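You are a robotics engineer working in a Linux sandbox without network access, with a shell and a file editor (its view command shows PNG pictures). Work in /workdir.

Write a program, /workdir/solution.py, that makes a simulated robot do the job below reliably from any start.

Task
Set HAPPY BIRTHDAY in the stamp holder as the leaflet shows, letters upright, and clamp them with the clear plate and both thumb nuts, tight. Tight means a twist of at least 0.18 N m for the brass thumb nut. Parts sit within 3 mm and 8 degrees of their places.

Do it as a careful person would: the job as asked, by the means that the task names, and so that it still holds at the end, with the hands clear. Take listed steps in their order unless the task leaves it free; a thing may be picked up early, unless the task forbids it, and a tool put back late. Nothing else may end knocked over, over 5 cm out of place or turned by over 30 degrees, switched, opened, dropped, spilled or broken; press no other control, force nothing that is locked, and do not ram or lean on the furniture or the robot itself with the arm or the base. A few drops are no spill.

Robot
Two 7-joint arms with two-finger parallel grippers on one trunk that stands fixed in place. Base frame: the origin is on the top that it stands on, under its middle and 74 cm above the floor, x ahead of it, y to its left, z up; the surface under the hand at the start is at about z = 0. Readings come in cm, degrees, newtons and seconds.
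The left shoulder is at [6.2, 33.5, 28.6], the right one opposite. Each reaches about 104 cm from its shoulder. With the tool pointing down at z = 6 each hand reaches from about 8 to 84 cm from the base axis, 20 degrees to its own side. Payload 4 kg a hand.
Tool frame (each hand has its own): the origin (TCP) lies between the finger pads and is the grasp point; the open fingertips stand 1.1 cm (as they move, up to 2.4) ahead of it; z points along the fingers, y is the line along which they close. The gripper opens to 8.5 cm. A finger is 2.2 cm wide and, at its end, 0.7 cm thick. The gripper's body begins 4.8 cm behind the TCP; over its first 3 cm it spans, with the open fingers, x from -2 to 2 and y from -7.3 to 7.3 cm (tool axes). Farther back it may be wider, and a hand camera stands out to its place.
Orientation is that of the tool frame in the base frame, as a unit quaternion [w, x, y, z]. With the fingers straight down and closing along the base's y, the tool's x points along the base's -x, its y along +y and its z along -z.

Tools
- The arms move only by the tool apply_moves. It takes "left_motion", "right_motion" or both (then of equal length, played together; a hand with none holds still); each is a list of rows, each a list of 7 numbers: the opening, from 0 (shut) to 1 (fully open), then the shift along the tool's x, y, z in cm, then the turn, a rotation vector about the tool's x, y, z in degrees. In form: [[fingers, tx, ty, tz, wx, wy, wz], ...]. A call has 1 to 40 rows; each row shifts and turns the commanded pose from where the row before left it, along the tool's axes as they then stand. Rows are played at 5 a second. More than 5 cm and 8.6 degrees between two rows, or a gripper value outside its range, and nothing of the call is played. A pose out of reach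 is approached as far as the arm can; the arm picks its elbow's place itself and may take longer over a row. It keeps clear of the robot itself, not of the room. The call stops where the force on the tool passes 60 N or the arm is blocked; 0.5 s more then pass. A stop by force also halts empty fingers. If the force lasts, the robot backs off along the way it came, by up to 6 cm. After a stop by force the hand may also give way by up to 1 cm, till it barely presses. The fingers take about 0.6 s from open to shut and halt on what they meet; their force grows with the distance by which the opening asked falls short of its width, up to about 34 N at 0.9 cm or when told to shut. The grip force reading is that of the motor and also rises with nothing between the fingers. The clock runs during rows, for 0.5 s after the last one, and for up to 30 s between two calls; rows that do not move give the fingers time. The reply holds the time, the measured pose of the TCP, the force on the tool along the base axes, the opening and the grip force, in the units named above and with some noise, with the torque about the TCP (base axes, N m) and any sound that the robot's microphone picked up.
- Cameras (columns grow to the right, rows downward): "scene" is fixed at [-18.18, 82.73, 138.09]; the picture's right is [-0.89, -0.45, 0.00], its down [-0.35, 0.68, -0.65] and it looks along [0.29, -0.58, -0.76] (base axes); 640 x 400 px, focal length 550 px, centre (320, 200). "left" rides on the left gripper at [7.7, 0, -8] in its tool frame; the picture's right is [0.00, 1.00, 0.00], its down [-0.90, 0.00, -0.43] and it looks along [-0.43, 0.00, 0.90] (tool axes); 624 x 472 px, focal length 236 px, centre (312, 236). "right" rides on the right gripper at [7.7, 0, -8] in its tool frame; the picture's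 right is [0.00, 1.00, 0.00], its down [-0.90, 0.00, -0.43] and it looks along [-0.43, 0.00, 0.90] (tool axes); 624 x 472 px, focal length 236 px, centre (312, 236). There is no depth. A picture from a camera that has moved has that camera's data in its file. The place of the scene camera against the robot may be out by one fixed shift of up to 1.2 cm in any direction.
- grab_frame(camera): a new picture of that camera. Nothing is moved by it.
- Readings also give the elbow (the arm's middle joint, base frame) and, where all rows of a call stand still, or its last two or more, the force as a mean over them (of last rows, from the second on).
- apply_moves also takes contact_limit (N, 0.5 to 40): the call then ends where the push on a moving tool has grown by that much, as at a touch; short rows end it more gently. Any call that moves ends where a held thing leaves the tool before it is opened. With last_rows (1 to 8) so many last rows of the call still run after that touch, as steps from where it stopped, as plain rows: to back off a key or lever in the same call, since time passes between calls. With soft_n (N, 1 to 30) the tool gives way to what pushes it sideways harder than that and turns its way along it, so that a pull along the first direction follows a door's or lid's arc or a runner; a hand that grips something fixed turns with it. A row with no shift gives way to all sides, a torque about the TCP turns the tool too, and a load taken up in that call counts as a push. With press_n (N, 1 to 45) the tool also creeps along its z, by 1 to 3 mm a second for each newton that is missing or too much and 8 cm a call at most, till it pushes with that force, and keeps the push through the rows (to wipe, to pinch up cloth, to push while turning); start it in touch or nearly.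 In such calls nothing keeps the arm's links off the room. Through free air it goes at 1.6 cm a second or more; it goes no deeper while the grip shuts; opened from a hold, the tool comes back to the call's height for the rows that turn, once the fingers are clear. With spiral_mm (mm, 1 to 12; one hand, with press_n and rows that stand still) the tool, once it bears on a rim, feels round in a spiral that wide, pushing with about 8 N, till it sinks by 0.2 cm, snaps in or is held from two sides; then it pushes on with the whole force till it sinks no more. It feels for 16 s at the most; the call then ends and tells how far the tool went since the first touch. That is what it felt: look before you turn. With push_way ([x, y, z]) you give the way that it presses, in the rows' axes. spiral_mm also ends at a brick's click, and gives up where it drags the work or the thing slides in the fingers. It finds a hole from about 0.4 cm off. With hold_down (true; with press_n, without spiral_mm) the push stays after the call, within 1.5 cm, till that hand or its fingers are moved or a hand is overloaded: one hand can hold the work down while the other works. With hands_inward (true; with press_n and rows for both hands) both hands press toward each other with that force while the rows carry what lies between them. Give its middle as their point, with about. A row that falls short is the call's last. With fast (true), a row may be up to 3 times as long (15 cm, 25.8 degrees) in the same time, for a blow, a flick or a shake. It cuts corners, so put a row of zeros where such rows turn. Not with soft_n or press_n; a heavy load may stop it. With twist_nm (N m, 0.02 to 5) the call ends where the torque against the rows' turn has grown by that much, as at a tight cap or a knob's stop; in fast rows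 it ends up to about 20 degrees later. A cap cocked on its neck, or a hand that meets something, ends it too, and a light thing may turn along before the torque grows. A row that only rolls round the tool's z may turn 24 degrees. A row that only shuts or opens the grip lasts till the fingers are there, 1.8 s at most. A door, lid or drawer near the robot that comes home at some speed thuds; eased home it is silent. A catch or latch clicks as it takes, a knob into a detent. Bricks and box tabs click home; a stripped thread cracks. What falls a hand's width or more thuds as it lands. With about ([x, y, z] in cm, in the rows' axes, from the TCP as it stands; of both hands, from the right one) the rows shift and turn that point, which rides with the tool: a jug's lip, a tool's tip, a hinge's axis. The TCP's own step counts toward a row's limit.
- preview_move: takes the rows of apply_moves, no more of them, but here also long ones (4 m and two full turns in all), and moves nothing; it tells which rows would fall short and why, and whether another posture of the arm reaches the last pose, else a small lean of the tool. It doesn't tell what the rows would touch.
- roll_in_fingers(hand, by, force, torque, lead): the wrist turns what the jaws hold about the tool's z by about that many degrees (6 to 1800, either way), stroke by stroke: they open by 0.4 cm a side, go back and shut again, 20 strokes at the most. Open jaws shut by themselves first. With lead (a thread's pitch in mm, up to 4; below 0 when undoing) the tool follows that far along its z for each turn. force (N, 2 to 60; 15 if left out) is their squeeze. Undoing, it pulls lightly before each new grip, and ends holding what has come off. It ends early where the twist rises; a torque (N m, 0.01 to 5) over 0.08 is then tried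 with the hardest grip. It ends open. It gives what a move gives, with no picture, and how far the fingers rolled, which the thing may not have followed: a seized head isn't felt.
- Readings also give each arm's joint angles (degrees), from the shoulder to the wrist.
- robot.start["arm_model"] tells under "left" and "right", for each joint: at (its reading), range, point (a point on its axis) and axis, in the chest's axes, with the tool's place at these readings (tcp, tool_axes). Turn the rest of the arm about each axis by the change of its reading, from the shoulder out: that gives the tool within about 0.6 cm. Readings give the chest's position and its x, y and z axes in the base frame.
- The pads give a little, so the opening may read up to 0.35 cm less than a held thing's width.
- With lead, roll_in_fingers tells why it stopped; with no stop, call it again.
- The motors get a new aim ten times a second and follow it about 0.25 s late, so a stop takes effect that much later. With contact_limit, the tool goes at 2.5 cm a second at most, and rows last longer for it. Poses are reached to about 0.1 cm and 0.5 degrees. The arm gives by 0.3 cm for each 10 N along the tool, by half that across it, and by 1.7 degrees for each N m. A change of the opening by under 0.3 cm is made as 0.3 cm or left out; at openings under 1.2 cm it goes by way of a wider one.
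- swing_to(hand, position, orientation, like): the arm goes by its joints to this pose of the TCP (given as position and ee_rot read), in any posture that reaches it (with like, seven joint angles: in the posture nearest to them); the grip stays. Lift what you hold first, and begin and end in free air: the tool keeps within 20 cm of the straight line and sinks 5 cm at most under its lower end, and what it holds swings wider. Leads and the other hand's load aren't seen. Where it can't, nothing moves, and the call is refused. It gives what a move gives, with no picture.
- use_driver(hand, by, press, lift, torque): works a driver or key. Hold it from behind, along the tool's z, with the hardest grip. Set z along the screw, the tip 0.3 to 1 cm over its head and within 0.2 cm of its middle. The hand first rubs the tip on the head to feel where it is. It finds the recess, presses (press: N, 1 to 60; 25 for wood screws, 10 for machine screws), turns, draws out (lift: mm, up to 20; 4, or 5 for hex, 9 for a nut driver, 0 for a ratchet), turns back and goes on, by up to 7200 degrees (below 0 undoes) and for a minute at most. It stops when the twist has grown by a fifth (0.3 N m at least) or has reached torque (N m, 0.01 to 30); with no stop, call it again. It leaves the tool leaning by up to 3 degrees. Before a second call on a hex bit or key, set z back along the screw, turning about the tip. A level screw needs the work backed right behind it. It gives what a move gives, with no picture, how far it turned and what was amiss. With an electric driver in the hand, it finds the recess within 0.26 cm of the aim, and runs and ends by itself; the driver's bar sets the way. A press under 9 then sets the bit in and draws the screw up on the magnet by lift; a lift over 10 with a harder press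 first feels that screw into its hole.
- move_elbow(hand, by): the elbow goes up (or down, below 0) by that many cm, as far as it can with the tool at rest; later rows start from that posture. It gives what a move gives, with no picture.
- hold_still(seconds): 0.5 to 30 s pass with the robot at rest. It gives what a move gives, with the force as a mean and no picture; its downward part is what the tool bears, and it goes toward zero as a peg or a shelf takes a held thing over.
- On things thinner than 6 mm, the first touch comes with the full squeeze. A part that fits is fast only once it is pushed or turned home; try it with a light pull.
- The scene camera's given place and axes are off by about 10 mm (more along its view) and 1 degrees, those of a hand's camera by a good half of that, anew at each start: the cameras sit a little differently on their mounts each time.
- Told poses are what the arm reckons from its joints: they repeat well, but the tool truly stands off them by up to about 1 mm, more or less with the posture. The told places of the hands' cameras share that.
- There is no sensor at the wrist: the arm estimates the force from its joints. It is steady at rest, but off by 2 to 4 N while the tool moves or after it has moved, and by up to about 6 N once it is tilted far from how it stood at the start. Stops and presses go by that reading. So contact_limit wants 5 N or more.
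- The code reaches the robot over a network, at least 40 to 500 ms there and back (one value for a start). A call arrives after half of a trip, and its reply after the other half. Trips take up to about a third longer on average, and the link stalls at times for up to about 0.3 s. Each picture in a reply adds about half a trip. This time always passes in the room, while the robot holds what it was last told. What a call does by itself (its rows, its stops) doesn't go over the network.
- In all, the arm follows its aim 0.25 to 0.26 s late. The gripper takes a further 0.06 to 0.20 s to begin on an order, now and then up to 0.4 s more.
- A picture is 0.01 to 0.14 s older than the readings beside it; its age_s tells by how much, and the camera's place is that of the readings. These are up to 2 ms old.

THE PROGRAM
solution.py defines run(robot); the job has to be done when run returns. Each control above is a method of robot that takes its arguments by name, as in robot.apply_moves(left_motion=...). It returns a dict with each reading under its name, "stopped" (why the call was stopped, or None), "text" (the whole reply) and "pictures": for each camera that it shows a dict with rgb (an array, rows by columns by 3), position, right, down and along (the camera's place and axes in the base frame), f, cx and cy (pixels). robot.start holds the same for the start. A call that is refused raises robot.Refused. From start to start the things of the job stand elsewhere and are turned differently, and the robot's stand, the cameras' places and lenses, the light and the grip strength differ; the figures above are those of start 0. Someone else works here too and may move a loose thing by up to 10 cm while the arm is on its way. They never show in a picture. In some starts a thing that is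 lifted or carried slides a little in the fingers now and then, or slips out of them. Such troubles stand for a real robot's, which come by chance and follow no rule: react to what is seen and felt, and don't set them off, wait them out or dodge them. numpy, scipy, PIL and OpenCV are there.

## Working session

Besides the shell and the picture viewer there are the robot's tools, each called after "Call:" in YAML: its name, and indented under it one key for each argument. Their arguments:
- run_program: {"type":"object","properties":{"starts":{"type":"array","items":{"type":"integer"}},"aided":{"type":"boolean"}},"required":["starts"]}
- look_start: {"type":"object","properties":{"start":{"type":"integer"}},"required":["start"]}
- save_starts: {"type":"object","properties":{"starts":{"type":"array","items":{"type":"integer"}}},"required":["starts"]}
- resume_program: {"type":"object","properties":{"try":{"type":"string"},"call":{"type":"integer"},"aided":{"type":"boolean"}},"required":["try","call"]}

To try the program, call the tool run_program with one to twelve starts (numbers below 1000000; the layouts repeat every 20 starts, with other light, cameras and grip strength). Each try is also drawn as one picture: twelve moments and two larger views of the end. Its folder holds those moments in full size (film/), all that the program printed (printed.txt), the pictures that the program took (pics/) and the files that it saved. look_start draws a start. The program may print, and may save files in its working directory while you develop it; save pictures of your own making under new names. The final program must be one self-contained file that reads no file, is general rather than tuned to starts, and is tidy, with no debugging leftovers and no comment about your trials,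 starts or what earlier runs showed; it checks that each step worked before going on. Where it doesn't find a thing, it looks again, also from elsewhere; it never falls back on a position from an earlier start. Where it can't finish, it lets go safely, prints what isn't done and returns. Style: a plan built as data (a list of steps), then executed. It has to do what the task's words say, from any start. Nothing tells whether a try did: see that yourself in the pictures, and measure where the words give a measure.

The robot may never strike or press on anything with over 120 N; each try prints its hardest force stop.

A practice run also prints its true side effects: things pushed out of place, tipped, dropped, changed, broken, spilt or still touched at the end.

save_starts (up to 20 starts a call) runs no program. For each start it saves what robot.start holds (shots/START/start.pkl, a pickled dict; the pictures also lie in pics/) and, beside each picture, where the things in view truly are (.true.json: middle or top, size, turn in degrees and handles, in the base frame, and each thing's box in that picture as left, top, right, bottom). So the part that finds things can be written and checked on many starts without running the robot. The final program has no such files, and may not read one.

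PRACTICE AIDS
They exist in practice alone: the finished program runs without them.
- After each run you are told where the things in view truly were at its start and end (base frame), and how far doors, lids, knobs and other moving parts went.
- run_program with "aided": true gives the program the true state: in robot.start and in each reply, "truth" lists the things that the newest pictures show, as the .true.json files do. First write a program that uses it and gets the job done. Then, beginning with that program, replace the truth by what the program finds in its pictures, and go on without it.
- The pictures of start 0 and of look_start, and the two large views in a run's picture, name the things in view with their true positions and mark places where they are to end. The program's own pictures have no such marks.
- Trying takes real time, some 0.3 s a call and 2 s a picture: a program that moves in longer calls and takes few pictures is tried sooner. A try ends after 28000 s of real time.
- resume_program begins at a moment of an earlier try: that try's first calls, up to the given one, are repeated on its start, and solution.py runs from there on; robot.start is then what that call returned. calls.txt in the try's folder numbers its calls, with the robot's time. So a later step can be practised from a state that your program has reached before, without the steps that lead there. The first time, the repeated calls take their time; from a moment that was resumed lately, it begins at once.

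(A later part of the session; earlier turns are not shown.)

```bash
cd /workdir && cp solution_v1.txt solution.py && cat src/d3_fallen.py src/d4_bench.py
```

```text
# ---------------------------------------------------------------- pegs that have fallen over

def peg_parts(frame):
    """A peg's wooden body and its rubber letter; the frame lies in the middle of the label."""
    length = PEG_SIZE[2] - RUBBER_SIZE[2]
    return (Box.at(frame, (0, 0, -length / 2), (*PEG_SIZE[:2], length)),
            Box.at(frame, (0, 0, -length - RUBBER_SIZE[2] / 2), RUBBER_SIZE))


def lying(middle, heading, rise=0.0, roll=0.0):
    """The frame of a peg whose label points along the heading and rises by so many degrees."""
    R = Rotation.from_euler("ZYZ", [heading, 90 - rise, roll], degrees=True).as_matrix()
    return Frame(middle + R[:, 2] * PEG_SIZE[2] / 2, R)


def middle_of(peg):
    return peg.out([0, 0, -PEG_SIZE[2] / 2])


def stray_colours(view, bench):
    """Two images, from -1 to 1: where wood and where red rubber shows that no known thing accounts for."""
    mat = bench.holder.out([(x, y, BOARD_HEIGHT - HOLDER_TOP) for x in range(-9, 22, 2) for y in range(-39, 40, 2)])
    known = bench.coloured()
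    mat = view.project(mat[view.sees(mat, known)])
    free = view.open_field() & ~view.cover(known, 0.18) & (len(mat) > 8)
    warm, red = (image - (np.percentile(lookup(image, mat), 40) if len(mat) else 0)
                 for image in (ratio(view, 0, 2), ratio(view, 0, 1)))
    red = np.clip((red - 0.35 * warm - 0.2) / 0.1, 0, 1)
    return np.clip((warm - 0.31) / 0.1, -1, 1 - 1.5 * red) * free, red * free


def spot_fallen(views, bench):
    """The places where several pictures agree on a stray piece of wood."""
    rays = []
    for k, view in enumerate(views):
        wood = cv2.morphologyEx((stray_colours(view, bench)[0] > 0.3).astype(np.uint8), cv2.MORPH_OPEN, np.ones((5, 5)))
        _, _, stats, centres = cv2.connectedComponentsWithStats(wood)
        for area, centre in zip(stats[1:, cv2.CC_STAT_AREA], centres[1:]):
            p = view.hit(centre, 2.0)
            if view.fineness(p) > 5 and 1.5 < area / view.fineness(p) ** 2 < 18:
                rays.append((k, (view.eye.p, view.rays(centre))))
    places = []
    for (k, a), (m, b) in itertools.combinations(rays, 2):
        p, miss = meet([a, b], 2.0)
        if k != m and angle_between(a[1], b[1]) > 10 and miss < 0.5 and -0.5 < p[2] < 5.0 and bench.within_reach(p):
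            places.append(p)
    found = []
    while places:
        near = np.linalg.norm(np.array(places)[:, None] - places, axis=2) < 1.5
        group = near[near.sum(1).argmax()]
        found.append(np.median(np.array(places)[group], 0))
        places = [p for p in places if np.linalg.norm(p - found[-1]) > 2.5]
    return found


class Shadow:
    """The stray colours of one picture around a place, against which a peg's outline is tried."""

    def __init__(self, view, bench, place):
        self.view, self.eye = view, view.eye
        scale = view.focal / max(self.eye.into(place)[2], 5.0)
        self.size = int(9 * scale)
        self.corner = np.round(view.project(place) - self.size / 2)
        hidden = view.cover([box for box in bench.slabs() if box.hides(self.eye.p, place - 0.5 * UP)])
        cut = np.float32([[1, 0, -self.corner[0]], [0, 1, -self.corner[1]]])
        self.wood, self.red = (cv2.warpAffine((image * ~hidden / scale ** 2).astype(np.float32), cut, (self.size,) * 2)
                               for image in stray_colours(view, bench))

    def fill(self, points):
        mask = np.zeros((self.size,) * 2, np.uint8)
        pixels = np.round((self.view.project(points, self.eye) - self.corner) * 8).astype(np.int32)
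        return cv2.fillConvexPoly(mask, cv2.convexHull(pixels), 255, cv2.LINE_AA, 3).astype(np.float32) / 255

    def masks(self, peg):
        body, rubber = (box.corners(-0.06) for box in peg_parts(peg))
        wood, red = self.fill(body), self.fill(rubber)
        if peg.into(self.eye.p)[2] > 0:
            return wood - self.fill(body[1::2]), red * (1 - wood)
        return wood * (1 - red), red

    def score(self, peg):
        wood, red = self.masks(peg)
        return np.vdot(wood, self.wood) + 2 * np.vdot(red, self.red)

    def agreement(self, peg):
        """How much of the outline is wood, from -1 to 1, and over how many square cm that is seen."""
        wood = self.masks(peg)[0]
        area = np.vdot(wood, np.abs(self.wood))
        return np.vdot(wood, self.wood) / max(area, 1e-3), area


def fit_fallen(views, bench, place):
    """The frame of the peg that lies or leans at about the place, or None."""
    shadows = [Shadow(view, bench, place) for view in views if view.sees(place[None])[0]]
    if len(shadows) < 2:
        return None

    def pose(x):
        return lying(x[:3], *(20 * x[3:]))

    def misfit(x):
        return 0.05 * x[5] ** 2 - np.mean([shadow.score(pose(x)) for shadow in shadows])

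    def polish(x, free):
        steps = np.eye(6)[free]
        y = minimize(lambda y: misfit(x + y @ steps), np.zeros(len(free)), method="Nelder-Mead", options=dict(
            initial_simplex=0.4 * np.eye(len(free) + 1)[:, 1:], xatol=0.02, fatol=0.003, maxfev=350)).x
        return x + y @ steps

    starts = [np.r_[place - 0.3 * UP, heading / 20, rise / 20, 0] for heading in range(0, 180, 15)
              for rise in (-35, 0, 35)]
    x = polish(min(starts, key=misfit), [0, 1, 2, 3, 4])
    other_end = np.r_[x[:3] + pose(x).R[:, 2] * RUBBER_SIZE[2], x[3] + 9, -x[4], 0]
    x = min((polish(start, [0, 1, 2, 3, 4, 5]) for start in (x, other_end)), key=misfit)
    flat = np.r_[x[:2], bench.floor(x[:3], slots=False) + PEG_SIZE[0] / 2, x[3], 0, 0]
    if abs(x[2] - flat[2]) < 0.45 and abs(20 * x[4]) < 12:
        x = polish(flat, [0, 1, 3])
    checks = [shadow.agreement(pose(x)) for shadow in shadows]
    clear = [share for share, area in checks if area > 2.0]
    return pose(x) if len(clear) >= 2 and min(clear) > 0.55 else None


# ---------------------------------------------------------------- what stands where

def meet(rays, z):
    """The point nearest to some rays, drawn weakly toward the height z, and how far it misses them."""
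    across = [np.eye(3) - np.outer(way, way) for _, way in rays]
    p = np.linalg.solve(sum(across) + np.diag([0, 0, 0.002]),
                        sum(a @ eye for a, (eye, _) in zip(across, rays)) + 0.002 * z * UP)
    return p, max(np.linalg.norm(a @ (p - eye)) for a, (eye, _) in zip(across, rays))


def ray_at(ray, z):
    eye, way = ray
    return eye + way * (z - eye[2]) / way[2]


@dataclass(eq=False)
class Thing:
    """A loose thing. Its frame lies in the middle of its top; a peg's x points to the letter's top."""
    name: str
    frame: Frame
    rays: list = field(default_factory=list)
    fineness: float = 0.0

    @property
    def size(self):
        return {NUT: (2 * NUT_RADIUS, 2 * NUT_RADIUS, NUT_HEIGHT), PLATE: PLATE_SIZE}.get(self.name, PEG_SIZE)

    @property
    def boxes(self):
        if self.name == PLATE:
            return plate_boxes(self.frame)
        return [Box.at(self.frame, (0, 0, -self.size[2] / 2), self.size)]


def confirm(view, thing):
    """The name and frame of a known peg or nut that shows at its place, even in shade or glare; or None."""
    if not (view.faces(thing.frame.p) and view.sees(thing.frame.p[None])[0]):
        return None
    if thing.name == NUT:
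        frame, share = fit_nut(view, thing.frame, (0.3, 0.3, 0.001))
        return (NUT, frame) if share > NUT_SHARE else None
    letter, frame, misfit = read_label(view, thing.frame)
    return (letter, frame) if letter == thing.name and misfit < KNOWN_MISFIT else None


class Bench:
    """The board with its fittings, the things that lie loose and those that have been put in place."""

    def __init__(self, holder):
        self.holder = holder
        self.loose, self.placed = [], {}
        self.leaflet_reach = {side: WORK_WIDTH for side in (1, -1)}          # to the holder's left and right

    @property
    def board(self):
        return self.holder.p[2] - HOLDER_SIZE[2]

    @property
    def things(self):
        return self.loose + list(self.placed.values())

    def named(self, name):
        return [thing for thing in self.loose if thing.name == name]

    def forget(self, things):
        self.loose = [thing for thing in self.loose if thing not in things]
        self.placed = {place: thing for place, thing in self.placed.items() if thing not in things}

    def fixed(self, parts):
        return [Box.at(self.holder, centre, size) for centre, size in parts]

    def slabs(self):
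        return self.fixed([BOARD, ((0, 0, -HOLDER_SIZE[2] / 2), HOLDER_SIZE)])

    def standing(self, without=None):
        """All that rises from the board."""
        studs = [((0, s * STUD_Y, STUD_HEIGHT / 2), (2 * STUD_RADIUS, 2 * STUD_RADIUS, STUD_HEIGHT)) for s in (1, -1)]
        things = [box for thing in self.things if thing is not without for box in thing.boxes]
        return self.slabs()[1:] + self.fixed(studs + FITTINGS) + things

    def coloured(self):
        """All that is known to be of wood or brass."""
        return self.fixed(FITTINGS + BOARD_RIM) + [thing.boxes[-1] for thing in self.things if thing.name != FALLEN]

    def leaflet_face(self, back):
        """The frame of the leaflet's foot, set back by so much; z runs up its face."""
        return self.holder @ Frame(np.array([LEAFLET_FOOT + back, 0, -HOLDER_TOP]), turn("y", LEAFLET_LEAN))

    def leaflet(self, back=0.0):
        """The leaflet and the space behind it. Print that went unseen is allowed for at both ends."""
        left, right = self.leaflet_reach.values()
        width = max(left + right, 2 * LEAFLET_WIDTH - left - right)
        return Box.at(self.leaflet_face(back), (10, (left - right) / 2, 14), (20, width, 33))

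    def obstacles(self, without=None):
        """All that a hand could meet. The leaflet is taken to stand no nearer than a thing that leans on it."""
        back = 0.0
        if without is not None and self.leaflet().distance(without.boxes[0].corners()).min() < 0:
            depth = self.leaflet_face(0.0).into(without.boxes[0].corners())[:, 0].max()
            back = min(depth / np.cos(np.radians(LEAFLET_LEAN)), 2.5)
        walls = [((0, s * (WORK_WIDTH + 20), 0), (200, 40, 200)) for s in (1, -1)]
        walls.append(((WORK_DEPTH + 20, 0, 0), (40, 200, 200)))
        return [self.leaflet(back), self.slabs()[0], *self.standing(without),
                *self.fixed([((0, 0, -HOLDER_TOP - 10), (200, 200, 20)), *walls])]

    def within_reach(self, p):
        x, y, _ = self.holder.into(p)
        return -20 < x < WORK_DEPTH - 3 and abs(y) < WORK_WIDTH and self.leaflet(2.0).distance(p) > 0

    def on_holder(self, thing):
        return (np.abs(self.holder.into(thing.boxes[0].frame.p)[:2]) < np.array(HOLDER_SIZE[:2]) / 2 + 0.5).all()

    def floor(self, p, slots=True):
        """The height at which a thing rests at that place."""
        q = self.holder.into(p)[:2]
        if slots and np.abs(RACK_SLOTS - q).max(1).min() < 0.7:
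            return self.board + RACK_FLOOR
        if (np.abs(q) < np.array(HOLDER_SIZE[:2]) / 2).all():
            return self.holder.p[2] - SLOT_DEPTH * (slots and any(np.abs(q - (s.x, s.y)).max() < 0.5 for s in SLOTS))
        return self.board - BOARD_HEIGHT * (np.abs(q - BOARD[0][:2]) > np.array(BOARD[1][:2]) / 2).any()

    def free_spots(self, without):
        """Places on the board with room around them, the roomiest first, well apart."""
        grid = self.holder.out([(x, y, -HOLDER_SIZE[2]) for x in range(-7, 20) for y in range(-36, 37, 2)])
        room = np.min([box.distance(grid + 0.8 * UP) for box in self.standing(without)], 0)
        spots = []
        for k in np.argsort(-room):
            if room[k] > 2.4 and all(np.linalg.norm(grid[k] - p) > 5 for p, _ in spots):
                spots.append((grid[k], room[k]))
        return spots

    def notice(self, view, carried=()):
        """Bring the standing pegs and the nuts up to date with a picture. Gives those that it shows.
        carried holds the boxes of what is in the hand."""
        found = spot_labels(view, self) + spot_nuts(view, self)
        missed = [thing for thing in self.loose if thing.name not in (PLATE, FALLEN)
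                  and all(np.linalg.norm(thing.frame.p - frame.p) > 1.0 for _, frame in found)]
        found += filter(None, (confirm(view, thing) for thing in missed))
        found = [(name, frame) for name, frame in found
                 if self.within_reach(frame.p) and not any(box.hides(view.eye.p, frame.p, 0.4) for box in carried)]
        shown = [thing for thing in (self.merge(view, name, frame) for name, frame in found) if thing]
        for thing in self.loose:
            top = thing.frame.out(CORNERS[::2] * (0.6 * thing.size[0], 0.6 * thing.size[1], 0))
            if (thing not in shown and thing.name not in (PLATE, FALLEN) and view.fineness(thing.frame.p) > 10
                    and unit(view.eye.p - thing.frame.p)[2] > 0.72
                    and view.sees(top, [*self.standing(thing), *carried], 0.2).all()):
                self.forget([thing])
        return shown

    def merge(self, view, name, frame):
        """Add a sighting to the thing that it shows, which may be a new one or may have been moved."""
        seen = Thing(name, frame, [(view.eye.p, unit(frame.p - view.eye.p))], view.fineness(frame.p))
        ray, height = seen.rays[0], seen.size[2]

        def miss(thing):
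            return np.linalg.norm(ray_at(ray, thing.frame.p[2]) - thing.frame.p)

        if any(miss(thing) < 1.0 or (name == thing.name == NUT and miss(thing) < 6) for thing in self.placed.values()):
            return None
        thing = min((t for t in self.loose if t.size == seen.size and t.name != FALLEN
                     and miss(t) < (2.5 if t.name == name else 1.0)), key=miss, default=seen)
        if name == "I" and frame.R[:, 0] @ thing.frame.R[:, 0] < 0:
            frame = frame @ level((0, 0, 0), 180)
        rays = thing.rays + [ray]
        p, gap = meet(rays, frame.p[2])
        if gap > 0.3 or abs(p[2] - self.floor(p) - height) > 0.7 or not thing.rays:
            rays, p, thing.fineness = [ray], frame.p, 0.0
        top = self.floor(p, slots=name != NUT) + height
        if seen.fineness > 0.85 * thing.fineness or abs(top - thing.frame.p[2]) > 0.5:
            thing.name, thing.fineness, thing.frame = name, seen.fineness, Frame(ray_at(ray, top), frame.R)
        thing.rays = rays[-4:]
        if thing is seen:
            self.loose.append(thing)
        return thing

    def notice_leaflet(self, views, side):
        """Find how far the leaflet's print reaches to one side."""
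        scale, half = 4, (1.5, 40.0)
        band = self.leaflet_face(0.7) @ Frame(7.0 * UP, turn("y", -90))
        ys = half[1] - (np.arange(2 * half[1] * scale) + 0.5) / scale
        printed = np.zeros(len(ys), bool)
        for view in views:
            flat, seen = view.patch(np.log(view.grey + 20), band, half, scale)
            ink = (cv2.blur(flat, (7, 7)) - flat > 0.07) * cv2.erode(seen.astype(np.uint8), np.ones((7, 7)))
            printed |= ink.sum(0) >= 2
        if printed.sum() > 10 * scale:
            self.leaflet_reach[side] = np.max(side * ys[printed]) + 1.0

    def notice_plate(self, view):
        others = [box for thing in self.things for box in thing.boxes]
        frame = spot_plate(view, (self.board + PLATE_REST, self.board + PLATE_SIZE[2]), others)
        if frame is not None:
            self.loose.append(Thing(PLATE, frame))

    def notice_fallen(self, views):
        """Look for fallen pegs in pictures that were taken one after the other."""
        for place in spot_fallen(views, self):
            nearest = sorted((view for view in views if view.sees(place[None])[0]),
                             key=lambda view: np.linalg.norm(view.eye.p - place))
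            frame = fit_fallen(nearest[:4], self, place)
            if frame is not None:
                self.forget([peg for peg in self.named(FALLEN)
                             if np.linalg.norm(middle_of(peg.frame) - middle_of(frame)) < 1.5])
                self.loose.append(Thing(FALLEN, frame))


def refit_held(view, way):
    """How a thing sits in the fingers, which fix all but its shift between the pads and its swing."""
    frame, name = view.tool @ way.held, way.thing.name
    if name == NUT:
        fitted, share = fit_nut(view, frame, (0.12, 0.12, 0.15), (6, 3, 2, 1.5))
        return view.tool.inverse() @ fitted if share > 0.6 else way.held
    if name == PLATE:
        fitted, share = fit_plate(view, frame, (0.05, 0.3, 0.03, 0.3, 0.01, 0.3), (5, 3, 2, 1.5))
        return view.tool.inverse() @ fitted if share > 0.6 else way.held
    readings = [read_label(view, frame.shifted(slide * frame.R[:, 2])) for slide in np.arange(-1.0, 2.6, 0.35)]
    letter, label, misfit = min(readings, key=lambda reading: reading[2])
    if letter != name or misfit > HELD_MISFIT:
        return way.held
    top, _ = meet([(view.eye.p, unit(label.p - view.eye.p)), (frame.p, frame.R[:, 2])], frame.p[2])
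    return way.held @ Frame(frame.into(top) * UP)
```

```bash
cd /workdir && cat src/f_plan.py src/d2_parts.py && cat t_st.py dev_drop.py
```

```text
# ---------------------------------------------------------------- choosing grasps and routes

TRAVEL_HEIGHT, MOST_STRAIN, MOST_TILT, LEAST_ROOM = 14.0, 0.85, 61.0, 0.08


@dataclass(frozen=True, eq=False)
class Way:
    """How a thing is to be carried: the hand, its hold, and its poses at both ends."""
    thing: Thing
    hand: str
    held: Frame
    width: float
    gap: float
    pick: Aim
    cost: float
    goal: Frame = None
    place: Aim = None


def holds(thing):
    """The ways to pinch a thing, in its own frame: the line along which the fingers close, the point between
    the pads, its width there, how much wider they open, the hand's leans and the pads' sideways shifts."""
    x, y, z = np.eye(3)
    if thing.name == PLATE:
        return [(x, (HANDLE_SIZE[2] - 1.4) * z, HANDLE_SIZE[0], 1.6, (0,), (0,))]
    if thing.name == NUT:
        return [(turn("z", a)[0], -0.5 * z, NUT_FLATS, 1.3, (0, -10, 10, -20, 20), (0,)) for a in range(0, 180, 30)]
    if thing.name != FALLEN:
        return [(line, -0.9 * z, PEG_SIZE[0], play, (0, -10, 10, -20, 20, -32), (0, 0.25, -0.25, 0.5, -0.5))
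                for line in (x, y) for play in (1.1, 0.6)]
    leans = (0, -15, 15, -30, 30, 35, -40, -47, -60)
    return ([(line, -depth * z, PEG_SIZE[0], play, leans, (0,))
             for line in (x, y) for depth in (1.5, 0.8, 2.3) for play in (1.1, 0.6)]
            + [(z, -PEG_SIZE[2] / 2 * z, PEG_SIZE[2], play, leans[:5], (0, 0.4, -0.4, 0.75, -0.75))
               for play in (1.3, 0.7)])


def room(aim, gap, boxes):
    """The least distance between the hand and the boxes, up to 1 cm."""
    points, wanted = hand_points(round(gap, 1))
    points, least = aim.frame.out(points), 1.0
    for box in boxes:
        if box.distance(aim.p) < 14 or box.top > 12 or abs(aim.lean) > 25:
            low = points[:, 2] < box.top + 1.5
            least = min(least, np.min(box.distance(points[low]) - wanted[low], initial=1.0))
    return least


def tightness(way, aim, boxes):
    """What the want of room costs at one end of a way, with the fingers open and with them shut."""
    cost = 0.0
    for gap, wanted in ((way.gap, 0.42), (way.width, 0.55)):
        least = room(aim, gap, boxes)
        if least < LEAST_ROOM:
            return np.inf
        cost += 1.5 * max(wanted - least, 0)
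    return cost


class Planner:
    def __init__(self, arms, bench):
        self.arms, self.bench, self.shunned = arms, bench, []

    def effort(self, hand, aim):
        """What a pose costs the arm; infinite where it is out of bounds."""
        strain, beyond = self.arms.strain(hand, aim), -SIDE[hand] * self.bench.holder.into(aim.p)[1]
        if strain > MOST_STRAIN or beyond > 18:
            return np.inf
        failures = sum(hand == other and not aim.differs(failed, 1.8, 8) for other, failed in self.shunned)
        return strain + 0.004 * abs(aim.lean) + 0.01 * max(beyond, 0) + 0.7 * failures

    def picks(self, thing):
        ways = []
        for line, point, width, play, leans, shifts in holds(thing):
            line, point = thing.frame.R @ line, thing.frame.out(point)
            if abs(line[2]) > 0.75:
                continue
            down, floor = unit(line * line[2] - UP), self.bench.floor(point, slots=False)
            for sign, lean, shift, lift in itertools.product((1, -1), leans, shifts, (0, 0.35)):
                R = np.column_stack([np.cross(sign * line, down), sign * line, down]) @ turn("y", -lean)
                tool = Frame(point, R).nudged(np.r_[shift, 0, 0.85 - fingertip(width), 0, 0, 0])
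                tips = tool.out([(s * 1.1, 0, fingertip(width)) for s in (1, -1)])
                tool = tool.shifted((max(0.0, floor + 0.25 - tips[:, 2].min()) + lift) * UP)
                for hand in HANDS if thing.name == FALLEN or not lift else ():
                    aim = self.arms.aim_for(hand, tool)
                    cost = self.effort(hand, aim) + 0.1 * abs(shift) + 0.6 * lift + 0.3 * (play < 1) + 0.3 * (width > 3)
                    if cost < np.inf:
                        ways.append(Way(thing, hand, tool.inverse() @ thing.frame, width, width + play, aim, cost))
        return ways

    def best(self, picks, goals, known=None):
        """The cheapest way from one of the picks to one of the goal frames that leaves the hand room, or None."""
        options, known = [], {} if known is None else known
        for way, goal in itertools.product(picks, goals):
            if goal.R[2] @ way.held.R[2] < -np.cos(np.radians(MOST_TILT)):
                place = self.arms.aim_for(way.hand, goal @ way.held.inverse())
                cost = way.cost + self.effort(way.hand, place) + abs(place.yaw - way.pick.yaw) / 2000
                if cost < np.inf and abs(place.roll) < 15:
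                    options.append((cost, way, goal, place))
        chosen, boxes = None, self.bench.obstacles(picks[0].thing) if picks else []
        for cost, way, goal, place in sorted(options, key=lambda option: option[0]):
            if chosen and cost >= chosen.cost:
                break
            if way not in known:
                known[way] = tightness(way, way.pick, boxes)
            cost += known[way]
            if cost < (chosen.cost if chosen else np.inf):
                cost += tightness(way, place, boxes)
            if cost < (chosen.cost if chosen else np.inf):
                chosen = replace(way, cost=cost, goal=goal, place=place)
        return chosen

    def aside(self, picks, poses, most=np.inf):
        """A way to one of the free spots; poses(spot) gives groups of frames that the thing may take there."""
        thing, known = picks[0].thing, {}

        def merit(entry):
            spot, clear = entry
            ease = min(self.effort(hand, self.arms.aim_for(hand, Aim(spot + 5 * UP, -90 * SIDE[hand]).frame))
                       for hand in HANDS)
            return ease - 0.2 * min(clear, 5) + 0.01 * np.linalg.norm(spot - thing.frame.p)

        for spot, _ in sorted(self.bench.free_spots(thing), key=merit)[:14]:
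            for goals in poses(spot):
                way = self.best(picks, goals, known)
                if way and way.cost < most:
                    return way
        return None

    def upright(self, picks, yaws=range(0, 360, 30), most=np.inf):
        """A way to stand a thing on a free spot, or None."""
        def poses(spot):
            yield [level(spot + picks[0].thing.size[2] * UP, self.bench.holder.yaw + yaw) for yaw in yaws]

        return self.aside(picks, poses, most) if picks else None

    def laid_down(self, picks):
        """A way to lay a fallen peg where it can be taken at a slant and stood up, or None."""
        def poses(spot):
            peg = picks[0].thing
            for heading in self.bench.holder.yaw + np.array([90, -90, 135, -135, 45, -45, 180, 0]):
                frames = [lying(spot + PEG_SIZE[0] / 2 * UP, heading, 0, roll) for roll in range(0, 360, 90)]
                before, peg.frame = peg.frame, frames[0]
                after = self.best(self.picks(peg), [level(spot + PEG_SIZE[2] * UP, a) for a in range(0, 360, 45)])
                peg.frame = before
                if after is not None and after.cost < 2.1:
                    yield frames

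        return self.aside(picks, poses) if picks else None

    def route(self, hand, start, goal, without=None):
        """A path that rises, crosses over all that stands on the board, and comes down to the goal."""
        tall = [box for box in self.bench.obstacles(without) if box.top > 12]
        up, over = (aim.at_height(max(aim.p[2], TRAVEL_HEIGHT)) for aim in (start, goal))
        detour = [Aim(self.bench.holder.out([12, np.clip(self.bench.holder.into(aim.p)[1], -38, 38), 0]), aim.yaw)
                  .at_height(max(aim.p[2], TRAVEL_HEIGHT + 3)) for aim in (up, over)]
        allowed = max(MOST_STRAIN, self.arms.strain(hand, start), self.arms.strain(hand, up)) + 0.1
        direct = all(self.arms.strain(hand, aim) < allowed and room(aim, 4.0, tall) > 0.5
                     for aim in steps_along([up, over], 4.0, 15.0))
        return [up] * (2 if up.p[2] > start.p[2] + 0.5 else 0) + ([] if direct else detour) + [over, over, goal]


# ---------------------------------------------------------------- the nuts and the plate

NUT_SHARE = 0.72                                   # how much of a nut's outline has to lie on edges


def fit_nut(view, frame, freedom, reaches=(3, 2, 1.5), bore=True):
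    """Fit a nut's top, letting it shift by about so much along each of the frame's axes."""
    outlines = [circle(np.zeros(3), NUT_RADIUS, 36)] + bore * [circle(np.zeros(3), NUT_BORE, 14, hollow=True)]
    parts = [(view, view.rgb, outline.only(view.sees(frame.out(outline.points))), False) for outline in outlines]
    x, shares = fit_edges(parts, lambda x, _: (frame.nudged(np.r_[x, 0, 0, 0]), view.eye), freedom, reaches, 5.0)
    return frame.nudged(np.r_[x, 0, 0, 0]), shares.mean()


def spot_nuts(view, bench):
    """The names and frames of all nuts that lie flat."""
    scale, half = 6, (21.0, 21.0)
    plane = level([*view.eye.p[:2], bench.board + NUT_HEIGHT])
    glare = view.rgb[..., :2].min(2) > 245
    yellow, seen = view.patch(np.maximum(ratio(view, 1, 2), 0.8 * glare).astype(np.float32), plane, half, scale)
    red, _ = view.patch(np.log(view.rgb[..., 0] + 10), plane, half, scale)
    radius = np.hypot(*np.mgrid[-14:15, -14:15]) / scale
    bore, ring, around = (((radius >= a) & (radius < b)).astype(np.float32)
                          for a, b in ((0, 0.25), (0.6, 1.1), (2.0, 2.35)))

    def mean(image, zone):
        return cv2.filter2D(image, -1, zone / zone.sum())

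    score = np.minimum(mean(yellow, ring) - mean(yellow, around), mean(red, ring) - mean(red, bore))
    score *= cv2.erode(seen.astype(np.float32), (radius < 1.1).astype(np.uint8))
    found = []
    for row, column in peaks(score, 0.25, 13):
        p = plane.out([half[0] - (row + 0.5) / scale, half[1] - (column + 0.5) / scale, 0])
        frame = level(view.hit(view.project(p), bench.floor(p, slots=False) + NUT_HEIGHT))
        if unit(view.eye.p - frame.p)[2] > 0.62:
            frame, share = fit_nut(view, frame, (0.3, 0.3, 0.001))
            if share > NUT_SHARE:
                found.append((NUT, frame))
    return found


def plate_boxes(plate):
    """The clear plate and its handle; the plate's frame lies in the middle of its top."""
    return [Box.at(plate, (0, 0, side * size[2] / 2), size) for side, size in ((-1, PLATE_SIZE), (1, HANDLE_SIZE))]


def fit_plate(view, plate, freedom, reaches, others=()):
    """Fit the plate's edges and holes, letting it shift and turn by about so much in its own axes.
    Gives its frame and how well the edges and the clearer hole fit."""
    holes = [circle(np.array([0, s * STUD_Y, 0.0]), PLATE_HOLE, 24, hollow=True) for s in (1, -1)]
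    parts = []
    for outline in (rectangle(np.zeros(3), PLATE_SIZE, 0.4), *holes):
        seen = view.sees(plate.out(outline.points), [plate_boxes(plate)[1], *others], 0.25)
        parts.append((view, view.rgb[..., 2], outline.only(seen & (seen.sum() > 15)), True))
    x, shares = fit_edges(parts, lambda x, _: (plate.nudged(x), view.eye), freedom, reaches, 1.5)
    return plate.nudged(x), min(shares[0], shares[1:].max())


def shows_handle(view, plate):
    """Whether the plate's brown handle shows where it should; one that is out of sight is taken on trust."""
    def redness(xs, z):
        points = plate.out([(x, y, z) for x in xs for y in np.linspace(-4, 4, 17)])
        return lookup(ratio(view, 0, 1), view.project(points[view.sees(points)]))

    handle, beside = redness((-0.4, 0, 0.4), HANDLE_SIZE[2]), redness((-2.4, 2.4), 0)
    return min(len(handle), len(beside)) < 5 or np.median(handle) > np.percentile(beside, 20) + 0.07


def spot_plate(view, heights, others):
    """Find the plate, whose top lies at about one of the heights, by its brown handle. Gives its frame or None."""
    scale, reach, half = 4, 6.5, (16.0, 16.0)
    plane = level([*view.eye.p[:2], heights[0] + HANDLE_SIZE[2] / 2])
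    flat, seen = view.patch(ratio(view, 0, 1), plane, half, scale)
    flat = np.clip(flat - np.median(flat[seen]), 0, 0.6) * seen
    ticks = reach - np.arange(int(2 * reach * scale) + 1) / scale
    grid = np.stack(np.meshgrid(ticks, ticks, indexing="ij"), -1)
    best = (0.0, None, None)
    for yaw in np.arange(-90, 90, 3.0):
        beyond = (np.abs(grid @ turn("z", yaw)[:2, :2]) - (1.1, 5.3)).max(-1)
        inside, around = beyond < 0, (beyond > 0.5) & (beyond < 1.3)
        score = cv2.filter2D(flat, -1, (inside / inside.sum() - around / around.sum()).astype(np.float32),
                             borderType=cv2.BORDER_CONSTANT)
        _, top, _, cell = cv2.minMaxLoc(score)
        if top > best[0]:
            best = (top, cell, yaw)
    if best[0] < 0.15:
        return None
    _, (column, row), yaw = best
    handle = view.project(plane.out([half[0] - (row + 0.5) / scale, half[1] - (column + 0.5) / scale, 0]))
    resting, askew = (0.5, 0.5, 0.001, 0.001, 0.001, 3), (0.5, 0.5, 0.5, 3, 5, 3)
    for freedom, z, along in itertools.product((resting, askew), heights, (0, 0.6, -0.6, 1.2, -1.2)):
        guess = level([*view.hit(handle, z + HANDLE_SIZE[2] / 2)[:2], z], yaw) @ level([0, along, 0])
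        plate, share = fit_plate(view, guess, freedom, (7, 4, 3, 2, 1.5), others)
        if share > (0.75 if freedom is resting else 0.85):
            return plate
    return None
from rl import *
def state(r,n=None):
    M=pickle.load(open(f'runs/{r}/meta.pkl','rb'))
    n=n or max(M['states'])
    return loads(M['states'][n])[2]
def tell(job):
    B=job.bench
    print('  ',[(t.name,B.holder.into(t.boxes[0].frame.p+3.2*UP).round(1).tolist(),round(t.frame.tilt)) for t in B.loose if t.name in (FALLEN,NUT,PLATE) or B.on_holder(t)],[k for k in B.placed if not isinstance(k,Slot)])
def blockers(job,thing,top=4):
    B,P=job.bench,job.planner; boxes=B.obstacles(thing); res=[]
    near=[(k,b) for k,b in enumerate(boxes) if b.distance(thing.frame.p)<12]
    for w in P.picks(thing):
        res.append((round(float(room(w.pick,w.gap,boxes)),2),w))
    for r,w in sorted(res,key=lambda r:-r[0])[:top]:
        k,b=min(near,key=lambda kb:room(w.pick,w.gap,[kb[1]]))
        print('    room',r,w.hand,'y%d l%d r%d w%.1f g%.1f c%.2f'%(w.pick.yaw,w.pick.lean,w.pick.roll,w.width,w.gap,w.cost),'by',B.holder.into(b.frame.p).round(1),(2*b.half).round(1))
    print('    picks',len(res))
if __name__=='__main__':
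    for r in sys.argv[1:]:
        j=state(r); print(r); tell(j)
        for t in j.bench.loose:
            if t.name==FALLEN or (t.name==NUT and PLATE in j.bench.placed): blockers(j,t,2)


# ---- dev: make drops on purpose
import random
_rng = random.Random()
_drops = {}
P_DROP = {PLATE: (0.5, 1), NUT: (1.0, 4)}
_getattr = Proxy.__getattr__
def _scene(s):
    s.n += 1
    return s.r.grab_frame(camera='scene')['truth']
def _ga(s, name):
    f = _getattr(s, name)
    if name != 'apply_moves': return f
    def call(**k):
        fr, chain = sys._getframe(1), []
        while fr: chain.append(fr.f_code.co_name); fr = fr.f_back
        way = s.job.load if s.job else None
        if not _drops: _rng.seed(str(s.start['left_position']) + str(s.start['pictures']['scene']['position']) + SEED); _drops[0] = 0
        if way is None or 'travel' not in chain or way.hand + '_motion' not in k or 'recover' in chain: return f(**k)
        nm = way.thing.name; rows = [list(r) for r in k[way.hand + '_motion']]
        key = nm if nm in P_DROP else len(s.job.bench.placed)
        p, most = P_DROP.get(nm, (P_PEG, 1))
        if len(rows) < 4 or _drops.get(key, 0) >= most or _rng.random() > p: return f(**k)
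        _drops[key] = _drops.get(key, 0) + 1
        at = _rng.randrange(0, len(rows) - 1)
        rows = rows[:at + 2]
        for r in rows[at:]: r[0] = (way.width + 1.2) / FULL_GAP
        r = f(**{way.hand + '_motion': rows + [[rows[-1][0], 0, 0, 0, 0, 0, 0]]})
        r = f(**{way.hand + '_motion': [[0.0, 0, 0, 0, 0, 0, 0]]})
        H = s.job.bench.holder; here = np.array(r[way.hand + '_position'])
        known = [t.boxes[0].frame.p for t in s.job.bench.things if t.name != PLATE]
        T = [t for t in _scene(s) if ('plate' in t['name'] if nm == PLATE else ('nut' if nm == NUT else 'peg') in t['name'] and min(np.linalg.norm(np.array(t['centre']) - q) for q in known) > 0.6)]
        txt = '%d DROP %s at %s -> %s' % (s.n, nm, H.into(here).round().astype(int).tolist(), [(t['name'].split()[1], (H.into(t['centre']) + [0, 0, 3.2]).round(1).tolist(), t['tilt']) for t in T])
        print(txt); s.say(txt)
        return dict(r, stopped='dev drop')
    return call
Proxy.__getattr__ = _ga
def _only_start(self, stud):
    if stud not in self.bench.placed: self.start_nut(stud)
PLAN = [replace(st, action=_only_start) if st.title.startswith('run the') else st for st in PLAN if 'tighten' not in st.title]
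_att = attempt
def attempt(robot, title, action, *arguments):
    try:
        action(*arguments)
    except (Trouble, robot.Refused) as trouble:
        if 'dev drop' not in str(trouble): print(f"{title}: {str(trouble)[:90]}")
        robot.say('!!', title, trouble)
        if 'is in sight' in str(trouble): raise RuntimeError('lost')
        return False
    return True
SEED, P_PEG = 'a', 0.4
```

```bash
cd /workdir && cat src/a_geom.py
```

```text
"""Set HAPPY BIRTHDAY in the stamp holder and clamp it with the clear plate and both thumb nuts.

The hand cameras are first set right on the holder's slots, and then find and read the pegs, the plate and the nuts.
Each thing is looked at again just before it is gripped, in the fingers over its place, and after it is let go.
PLAN, at the end of the file, lists the steps.

Lengths are in cm and angles in degrees. Places are in the base frame unless said otherwise.
The holder's own frame has x toward the tops of the letters and y toward the start of the lines.
"""
import functools
import itertools
from dataclasses import dataclass, field, replace

import cv2
import numpy as np
from scipy.ndimage import map_coordinates
from scipy.optimize import minimize
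from scipy.spatial.transform import Rotation

# ---------------------------------------------------------------- the parts

LINES = (("HAPPY", 1.9), ("BIRTHDAY", -1.9))       # text and its x in the holder
TEXT = {letter for text, _ in LINES for letter in text}
SLOT_PITCH, SLOT_WIDTH, SLOT_DEPTH = 2.0, 1.6, 1.55
HOLDER_SIZE = (7.2, 22.4, 1.7)
HOLDER_TOP = 3.2
STUD_Y, STUD_HEIGHT, STUD_RADIUS = 9.8, 4.4, 0.4
BOARD_HEIGHT = 1.5
PEG_SIZE, RUBBER_SIZE = (1.5, 1.5, 4.0), (1.0, 1.0, 0.44)
PLATE_SIZE = (5.8, 22.4, 0.45)
PLATE_HOLE = 0.5
HANDLE_SIZE = (1.8, 10.0, 2.85)
NUT_RADIUS, NUT_BORE, NUT_HEIGHT, NUT_FLATS = 1.39, 0.39, 1.7, 2.7
NUT_SLIP = 0.78                                    # how far a nut slides over a stud before the thread takes
THREAD_LEAD = 0.125
NUT_TURNS = (STUD_HEIGHT - NUT_SLIP - (PEG_SIZE[2] - SLOT_DEPTH + PLATE_SIZE[2])) / THREAD_LEAD
NUT_GAP = NUT_FLATS + 1.5                          # the fingers' opening that clears a nut's corners
SNUG, TIGHT = 0.08, 0.25                           # N m, the latter with a margin over the 0.18 asked for
NUT, PLATE, FALLEN = "nut", "plate", "fallen peg"
LEAFLET_FOOT, LEAFLET_LEAN = 24.0, 26.0            # the leaflet leans back from behind the board
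LEAFLET_WIDTH = 42.0

# Wooden fittings of the board as (centre, size) in the holder's frame, z = 0 at the holder's top.
FITTINGS = (
    [((x, s * 23.9, -0.9), (3.0, 17.0, 1.6)) for x in (0.5, 7.5) for s in (1, -1)]
    + [((s * 4.2, 0.0, -1.25), (1.0, 5.0, 0.9)) for s in (1, -1)]
    + [((0.0, s * 11.8, -1.25), (5.0, 1.0, 0.9)) for s in (1, -1)]
    + [((11.5, s * 6.9, -1.3), (5.0, 1.2, 0.8)) for s in (1, -1)])
BOARD = ((6.0, 0.0, -2.45), (32.0, 80.0, 1.5))
BOARD_RIM = ([((6.0 + s * 15.7, 0.0, -2.45), (0.8, 80.0, 1.5)) for s in (1, -1)]
             + [((6.0, s * 39.7, -2.45), (32.0, 0.8, 1.5)) for s in (1, -1)])
RACK_SLOTS = np.array([(x, s * y) for x in (0.5, 7.5) for y in (17.0, 21.6, 26.2, 30.8) for s in (1, -1)])
RACK_FLOOR, PLATE_REST = 0.2, 1.25                 # a rack's slots and the resting plate's top, over the board
WORK_WIDTH, ELBOW_WIDTH = 60.5, 51.0               # how far hands and elbows may go from the holder: a wall is near
WORK_DEPTH = 42.0

# ---------------------------------------------------------------- the robot

HANDS = ("left", "right")
SIDE, OTHER = {"left": 1, "right": -1}, {"left": "right", "right": "left"}
FULL_GAP = 8.5
UPPER_ARM, FOREARM, WRIST_TO_TCP = 42.1, 31.4, 30.95
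CAMERA_PLACE = np.array([7.7, 0.0, -8.0])
CAMERA_AXES = np.array([[0, 1, 0], [-0.9029, 0, -0.4299], [-0.4299, 0, 0.9029]]).T
UP = np.array([0.0, 0.0, 1.0])


class Trouble(Exception):
    """A step did not work out; the hand is safe and the step may be tried again."""


# ---------------------------------------------------------------- geometry

def unit(v):
    return v / np.maximum(np.linalg.norm(v, axis=-1, keepdims=True), 1e-9)


def square_to(v, line):
    """The part of v that is square to a line."""
    return v - unit(line) * (v @ unit(line))


def wrap(angle):
    return (angle + 180.0) % 360.0 - 180.0


def azimuth(v):
    return float(np.degrees(np.arctan2(v[1], v[0])))


def angle_between(a, b):
    return float(np.degrees(np.arccos(np.clip(unit(a) @ unit(b), -1, 1))))


def turn(axis, angle):
    return Rotation.from_euler(axis, angle, degrees=True).as_matrix()


def spin(vector):
    return cv2.Rodrigues(np.radians(np.asarray(vector, float)))[0]


@dataclass(frozen=True, eq=False)
class Frame:
    """A rigid pose: origin p and axes R."""
    p: np.ndarray
    R: np.ndarray = field(default_factory=lambda: np.eye(3))

    def __matmul__(self, other):
        return Frame(self.out(other.p), self.R @ other.R)

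    def out(self, points):
        return np.asarray(points, float) @ self.R.T + self.p

    def into(self, points):
        return (np.asarray(points, float) - self.p) @ self.R

    def inverse(self):
        return Frame(-self.R.T @ self.p, self.R.T)

    def shifted(self, shift):
        return Frame(self.p + shift, self.R)

    def nudged(self, x):
        """The frame moved by x[:3] and turned by x[3:6], both in its own axes."""
        return Frame(self.out(x[:3]), self.R @ spin(x[3:6]))

    @property
    def yaw(self):
        return azimuth(self.R[:, 0])

    @property
    def tilt(self):
        return angle_between(self.R[:, 2], UP)


def level(p, yaw=0.0):
    return Frame(np.array(p, float), turn("z", yaw))


CAMERA_MOUNT = Frame(CAMERA_PLACE, Rotation.from_matrix(CAMERA_AXES).as_matrix())
FINGERS_DOWN = np.diag([1.0, -1.0, -1.0])
CORNERS = np.array(list(itertools.product((-1, 1), repeat=3)), float)


@dataclass(frozen=True, eq=False)
class Box:
    frame: Frame
    half: np.ndarray

    @staticmethod
    def at(frame, centre, size):
        return Box(Frame(frame.out(centre), frame.R), np.array(size, float) / 2)

    def corners(self, grow=0.0):
        return self.frame.out(CORNERS * (self.half + grow))

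    def top(self):
        return self.corners()[:, 2].max()

    def distance(self, points):
        """Distance from the box to each point, negative inside."""
        d = np.abs(self.frame.into(points)) - self.half
        return np.linalg.norm(np.maximum(d, 0), axis=-1) + np.minimum(d.max(-1), 0)

    def hides(self, eye, points, grow=0.0):
        """Whether the box stands between the eye and each point."""
        start = self.frame.into(eye)
        step = self.frame.into(points) - start
        step = np.where(np.abs(step) < 1e-9, 1e-9, step)
        a, b = (-self.half - grow - start) / step, (self.half + grow - start) / step
        enter, leave = np.minimum(a, b).max(-1), np.maximum(a, b).min(-1)
        return (enter < leave) & (enter < 0.99) & (leave > 0)

    def skin(self, spacing):
        """Points all over the surface."""
        axes = [np.linspace(-h, h, int(np.ceil(2 * h / spacing)) + 1) for h in self.half]
        grid = np.stack(np.meshgrid(*axes), -1).reshape(-1, 3)
        return self.frame.out(grid[(np.abs(grid) >= self.half - 1e-6).any(1)])


@dataclass(frozen=True, eq=False)
class Aim:
    """A tool pose. yaw is where the camera stands out to, counted on through whole turns;
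    lean tips the hand toward the camera's side; roll tips the line along which the fingers close."""
    p: np.ndarray
    yaw: float
    lean: float = 0.0
    roll: float = 0.0

    @staticmethod
    def of(frame, near_yaw):
        yaw, roll, lean = Rotation.from_matrix(frame.R @ FINGERS_DOWN).as_euler("ZXY", degrees=True)
        return Aim(frame.p, near_yaw + wrap(yaw - near_yaw), lean, roll)

    @property
    def frame(self):
        R = Rotation.from_euler("ZXY", [self.yaw, self.roll, self.lean], degrees=True).as_matrix()
        return Frame(np.array(self.p, float), R @ FINGERS_DOWN)

    def toward(self, other, share):
        return Aim(*(a + (b - a) * share for a, b in zip(
            (np.asarray(self.p, float), self.yaw, self.lean, self.roll),
            (np.asarray(other.p, float), other.yaw, other.lean, other.roll))))

    def differs(self, other, shift, angle):
        turned = np.abs([self.yaw - other.yaw, self.lean - other.lean, self.roll - other.roll]).max()
        return np.linalg.norm(self.p - other.p) > shift or turned > angle

    def shifted(self, shift):
        return replace(self, p=np.asarray(self.p, float) + shift)

    def raised(self, height):
        return self.shifted(height * UP)

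    def at_height(self, z):
        return self.raised(z - self.p[2])


def fingertip(gap):
    """How far the fingertips stand ahead of the TCP: they swing forward as they shut."""
    return 1.1 + np.sqrt(5.75 ** 2 - (3.7 - (8.54 - gap) / 2) ** 2) - 4.4


def finger_boxes(gap):
    """The pads, the links behind them and the palm, in the tool frame."""
    tip, inner = fingertip(gap), gap / 2
    knuckle, heel = (inner + 0.75, tip - 4.45), (inner + 2.55, tip - 5.1)
    bars = [((inner + 0.38, tip), (inner + 0.38, tip - 3.8), 2.2, 0.76),
            ((inner + 0.55, tip - 1.0), (inner + 0.9, tip - 4.6), 2.2, 0.8),
            ((inner + 0.3, tip - 4.4), (inner + 2.8, tip - 5.3), 2.7, 1.2),
            ((knuckle[0], knuckle[1] + 0.5), (1.32, -7.75), 3.9, 1.1),
            (heel, (5.4 + gap / 10, -6.4 - gap / 3.7), 2.0, 1.3),
            ((0.0, -7.0), (4.0, -7.0), 4.0, 3.8),
            ((2.0, -7.2), (5.2 + gap / 10, -7.4 - gap / 5), 3.6, 2.6)]
    boxes = []
    for (start, end, width, thickness), s in itertools.product(bars, (1, -1)):
        a, b = (np.array([0, s * y, z]) for y, z in (start, end))
        R = np.column_stack([[1, 0, 0], np.cross(unit(b - a), [1, 0, 0]), unit(b - a)])
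        boxes.append(Box(Frame((a + b) / 2, R), np.array([width, thickness, np.linalg.norm(b - a)]) / 2))
    return boxes


@functools.lru_cache(maxsize=None)
def hand_points(gap):
    """Points on the whole hand in the tool frame, and the room that each wants around it."""
    origin = Frame(np.zeros(3))
    bulk = [Box.at(origin, (0, 0, -11.0), (7.6, 8.4, 6.4)),       # palm
            Box.at(origin, (0, 0, -24.0), (9.0, 9.0, 20.0)),      # wrist
            Box.at(origin, (7.3, 0, -10.0), (7.0, 5.0, 6.4)),     # camera
            Box.at(origin, (5.5, 0, -17.5), (7.0, 9.4, 6.0))]     # hood on the wrist
    fingers = finger_boxes(gap)
    groups = ([(box.skin(0.4), 0.0) for box in fingers[:4]] + [(box.skin(0.8), 0.2) for box in fingers[4:]]
              + [(box.skin(1.4), 0.5) for box in bulk])
    return (np.concatenate([points for points, _ in groups]),
            np.concatenate([np.full(len(points), room) for points, room in groups]))
```

```bash
cd /workdir && cat rl.py lg.sh t_tr.py ed.py && ls runs | tail -30 && for s in 6002 6008; do echo == $s; tail -25 runs/023_start$s/printed.txt; done
```

```text
"""load the pictures of a run made with dev_proxy"""
import pickle,glob,sys,os,time,json,types
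from PIL import Image
exec(''.join(open(f).read() for f in sorted(glob.glob('/workdir/src/*.py'))+['/workdir/dev_proxy.py']))
def save(ims,cols,f='/workdir/pics/tmp.png'):
    ims=[np.clip(i if i.ndim==3 else np.dstack([i]*3),0,255).astype(np.uint8) for i in ims]
    h=max(i.shape[0] for i in ims);w=max(i.shape[1] for i in ims)
    W=np.zeros((h*((len(ims)+cols-1)//cols),w*cols,3),np.uint8)
    for k,i in enumerate(ims): W[(k//cols)*h:(k//cols)*h+i.shape[0],(k%cols)*w:(k%cols)*w+i.shape[1]]=i
    Image.fromarray(W).save(f)
def shots(d,who=None,ns=None):
    d='/workdir/runs/'+d; M=pickle.load(open(d+'/meta.pkl','rb'))['meta']
    files=[f for f in sorted(glob.glob(d+'/pics/*.png'),key=lambda f:int(os.path.basename(f).split('_')[0])) if not os.path.basename(f).startswith('000') and 'scene' not in os.path.basename(f)][-len(M):]
    assert len(files)==len(M),(len(files),len(M))
    for m,f in zip(M,files):
        if (who and who not in m['who']) or (ns and m['n'] not in ns): continue
        j=json.load(open(f[:-3]+'json')); j['rgb']=np.array(Image.open(f).convert('RGB'))
        mount,load,bench,holder=loads(m['state'])
        yield types.SimpleNamespace(n=m['n'],who=m['who'],view=View(m['hand'],j,m['gap'],mount),load=load,bench=bench,holder=holder,truth=m['truth'],file=f,pic=j)
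def crop(v,p,size=70,z=3):
    u=v.project(np.asarray(p)); im=cv2.resize(cv2.getRectSubPix(v.rgb,(size,size),tuple(map(float,u))),None,fx=z,fy=z,interpolation=cv2.INTER_CUBIC)
    return im,(lambda P:((v.project(P)-u+size/2)*z))
def draw(im,to,boxes,col=(0,255,0)):
    for b in boxes:
        c=to(b.corners())
        for i in range(8):
            for k in (1,2,4):
                if not i&k: cv2.line(im,tuple(np.round(c[i]).astype(int).tolist()),tuple(np.round(c[i|k]).astype(int).tolist()),col,1)
#!/bin/bash
# lg.sh run from to [width]
awk -v a=$2 -v b=$3 '($1+0>=a && $1+0<=b){p=1} ($1+0>b){p=0} p' runs/$1/log.txt | grep -v " PIC " | sed -e 's/<set_letter//; s/<way_to_slot//; s/ fast=True//; s/contact_limit/cl/; s/; the commanded pose is now the measured one//; s/stopped in row/STOP/; s/ (right hand)//; s/ (left hand)//' | sed -e "s/head pan[^]]*] *|*//; s/hardest press.*far: [0-9]*//; s/the force on the tool changed.*got/touch/; s/look_from<//" | cut -c1-${4:-260}
from rl import *
d=sys.argv[1]; name=sys.argv[2]; last=None
for s in shots(d):
    T=[(t['centre'],t['yaw'],t['tilt']) for t in s.truth if name in t['name']]
    if T!=last and T: print(s.n,s.view.hand[0],s.who[:30],T)
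    last=T or last
def edit(f,*pairs):
    f='/workdir/src/'+f+'.py' if '/' not in f and '.' not in f else f
    s=open(f).read()
    for a,b in zip(pairs[::2],pairs[1::2]):
        assert s.count(a)==1,(f,a,s.count(a)); s=s.replace(a,b)
    open(f,'w').write(s)
021_start4005
021_start4007
021_start4008
021_start4010
021_start4012
021_start4013
021_start4014
021_start4015
021_start4016
021_start4018
022_start5000
022_start5001
022_start5002
022_start5003
022_start5004
022_start5005
022_start5006
022_start5007
022_start5008
022_start5009
022_start5010
022_start5011
023_start6002
023_start6003
023_start6004
023_start6007
023_start6008
023_start6010
023_start6012
023_start6016
== 6002
[35] set the right camera right: the holder's edges do not fit the pictures
[51] set the right camera right: the holder's edges do not fit the pictures
119 DROP A at [6, -8, 11] -> [('a', [7.4, -11.1, 3.5], 0)]
161 DROP P at [3, -26, 11] -> [('p', [3.6, -33.4, 2.3], 90)]
261 DROP I at [20, 27, 11] -> [('i', [20.3, 29.7, 2.3], 90)]
359 DROP D at [8, 11, 11] -> [('d', [11.6, 17.2, 3.5], 0)]
402 DROP Y at [0, -7, 11] -> [('y', [2.5, -9.3, 4.0], 90)]
459 DROP plate at [11, 0, 11] -> [('plate', [11.5, 0.1, 3.9], 0)]
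508 DROP nut at [9, 11, 11] -> [('thumb', [7.2, 13.8, 2.3], 0)]
527 DROP nut at [3, 6, 11] -> [('thumb', [5.7, 6.4, 2.3], 180)]
547 DROP nut at [0, 10, 11] -> [('thumb', [9.8, 12.8, 2.3], 180)]
[557] run the left nut down onto the plate: there was no room to grasp the nut
[572] run the left nut down onto the plate: there was no room to grasp the nut
[572] run the left nut down onto the plate: there was no room to grasp the nut
[572] run the left nut down onto the plate: there was no room to grasp the nut
[572] run the left nut down onto the plate: there was no room to grasp the nut
Not done: run the left nut down onto the plate
== 6008
75 DROP H at [11, -23, 11] -> [('h', [20.2, -30.9, 2.4], 90)]
[110] set letter 3, P: the P is no longer where it was seen
143 DROP fallen peg at [19, -29, 11] -> [('p', [12.4, 17.5, 3.6], 0), ('h', [19.7, -30.4, 2.4], 90)]
236 DROP Y at [9, 17, 11] -> [('y', [11.4, 20.7, 2.3], 90)]
[245] set letter 5, Y: the Y is no longer where it was seen
328 DROP T at [-2, 0, 11] -> [('t', [-3.0, -3.6, 3.9], 90), ('y', [18.2, -17.8, 3.4], 0)]
396 DROP D at [5, 13, 11] -> [('d', [5.8, 10.2, 2.3], 90)]
[405] set letter 11, D: the arm can't follow the planned path
493 DROP A at [-2, -5, 8] -> [('a', [-3.2, -7.4, 4.0], 90)]
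577 DROP Y at [13, -15, 11] -> [('y', [16.0, -16.1, 2.3], 90)]
[587] set letter 13, Y: the left hand did not get where it was sent: stopped in row 3 (left hand): the held thing 
677 DROP plate at [8, 0, 11] -> [('plate', [11.5, 0.3, 3.9], 0)]
725 DROP nut at [12, 8, 11] -> [('thumb', [17.3, 7.5, 2.5], 47)]
744 DROP nut at [10, -11, 11] -> [('thumb', [14.5, -18.8, 2.3], 0)]
762 DROP nut at [6, -3, 11] -> [('thumb', [17.3, 7.5, 2.5], 47), ('thumb', [8.8, -13.1, 2.3], 180)]
[772] run the left nut down onto the plate: there was no room to grasp the nut
[835] run the left nut down onto the plate: there was no room to grasp the nut
[835] run the left nut down onto the plate: there was no room to grasp the nut
[835] run the left nut down onto the plate: there was no room to grasp the nut
[835] run the left nut down onto the plate: there was no room to grasp the nut
Not done: run the left nut down onto the plate
```

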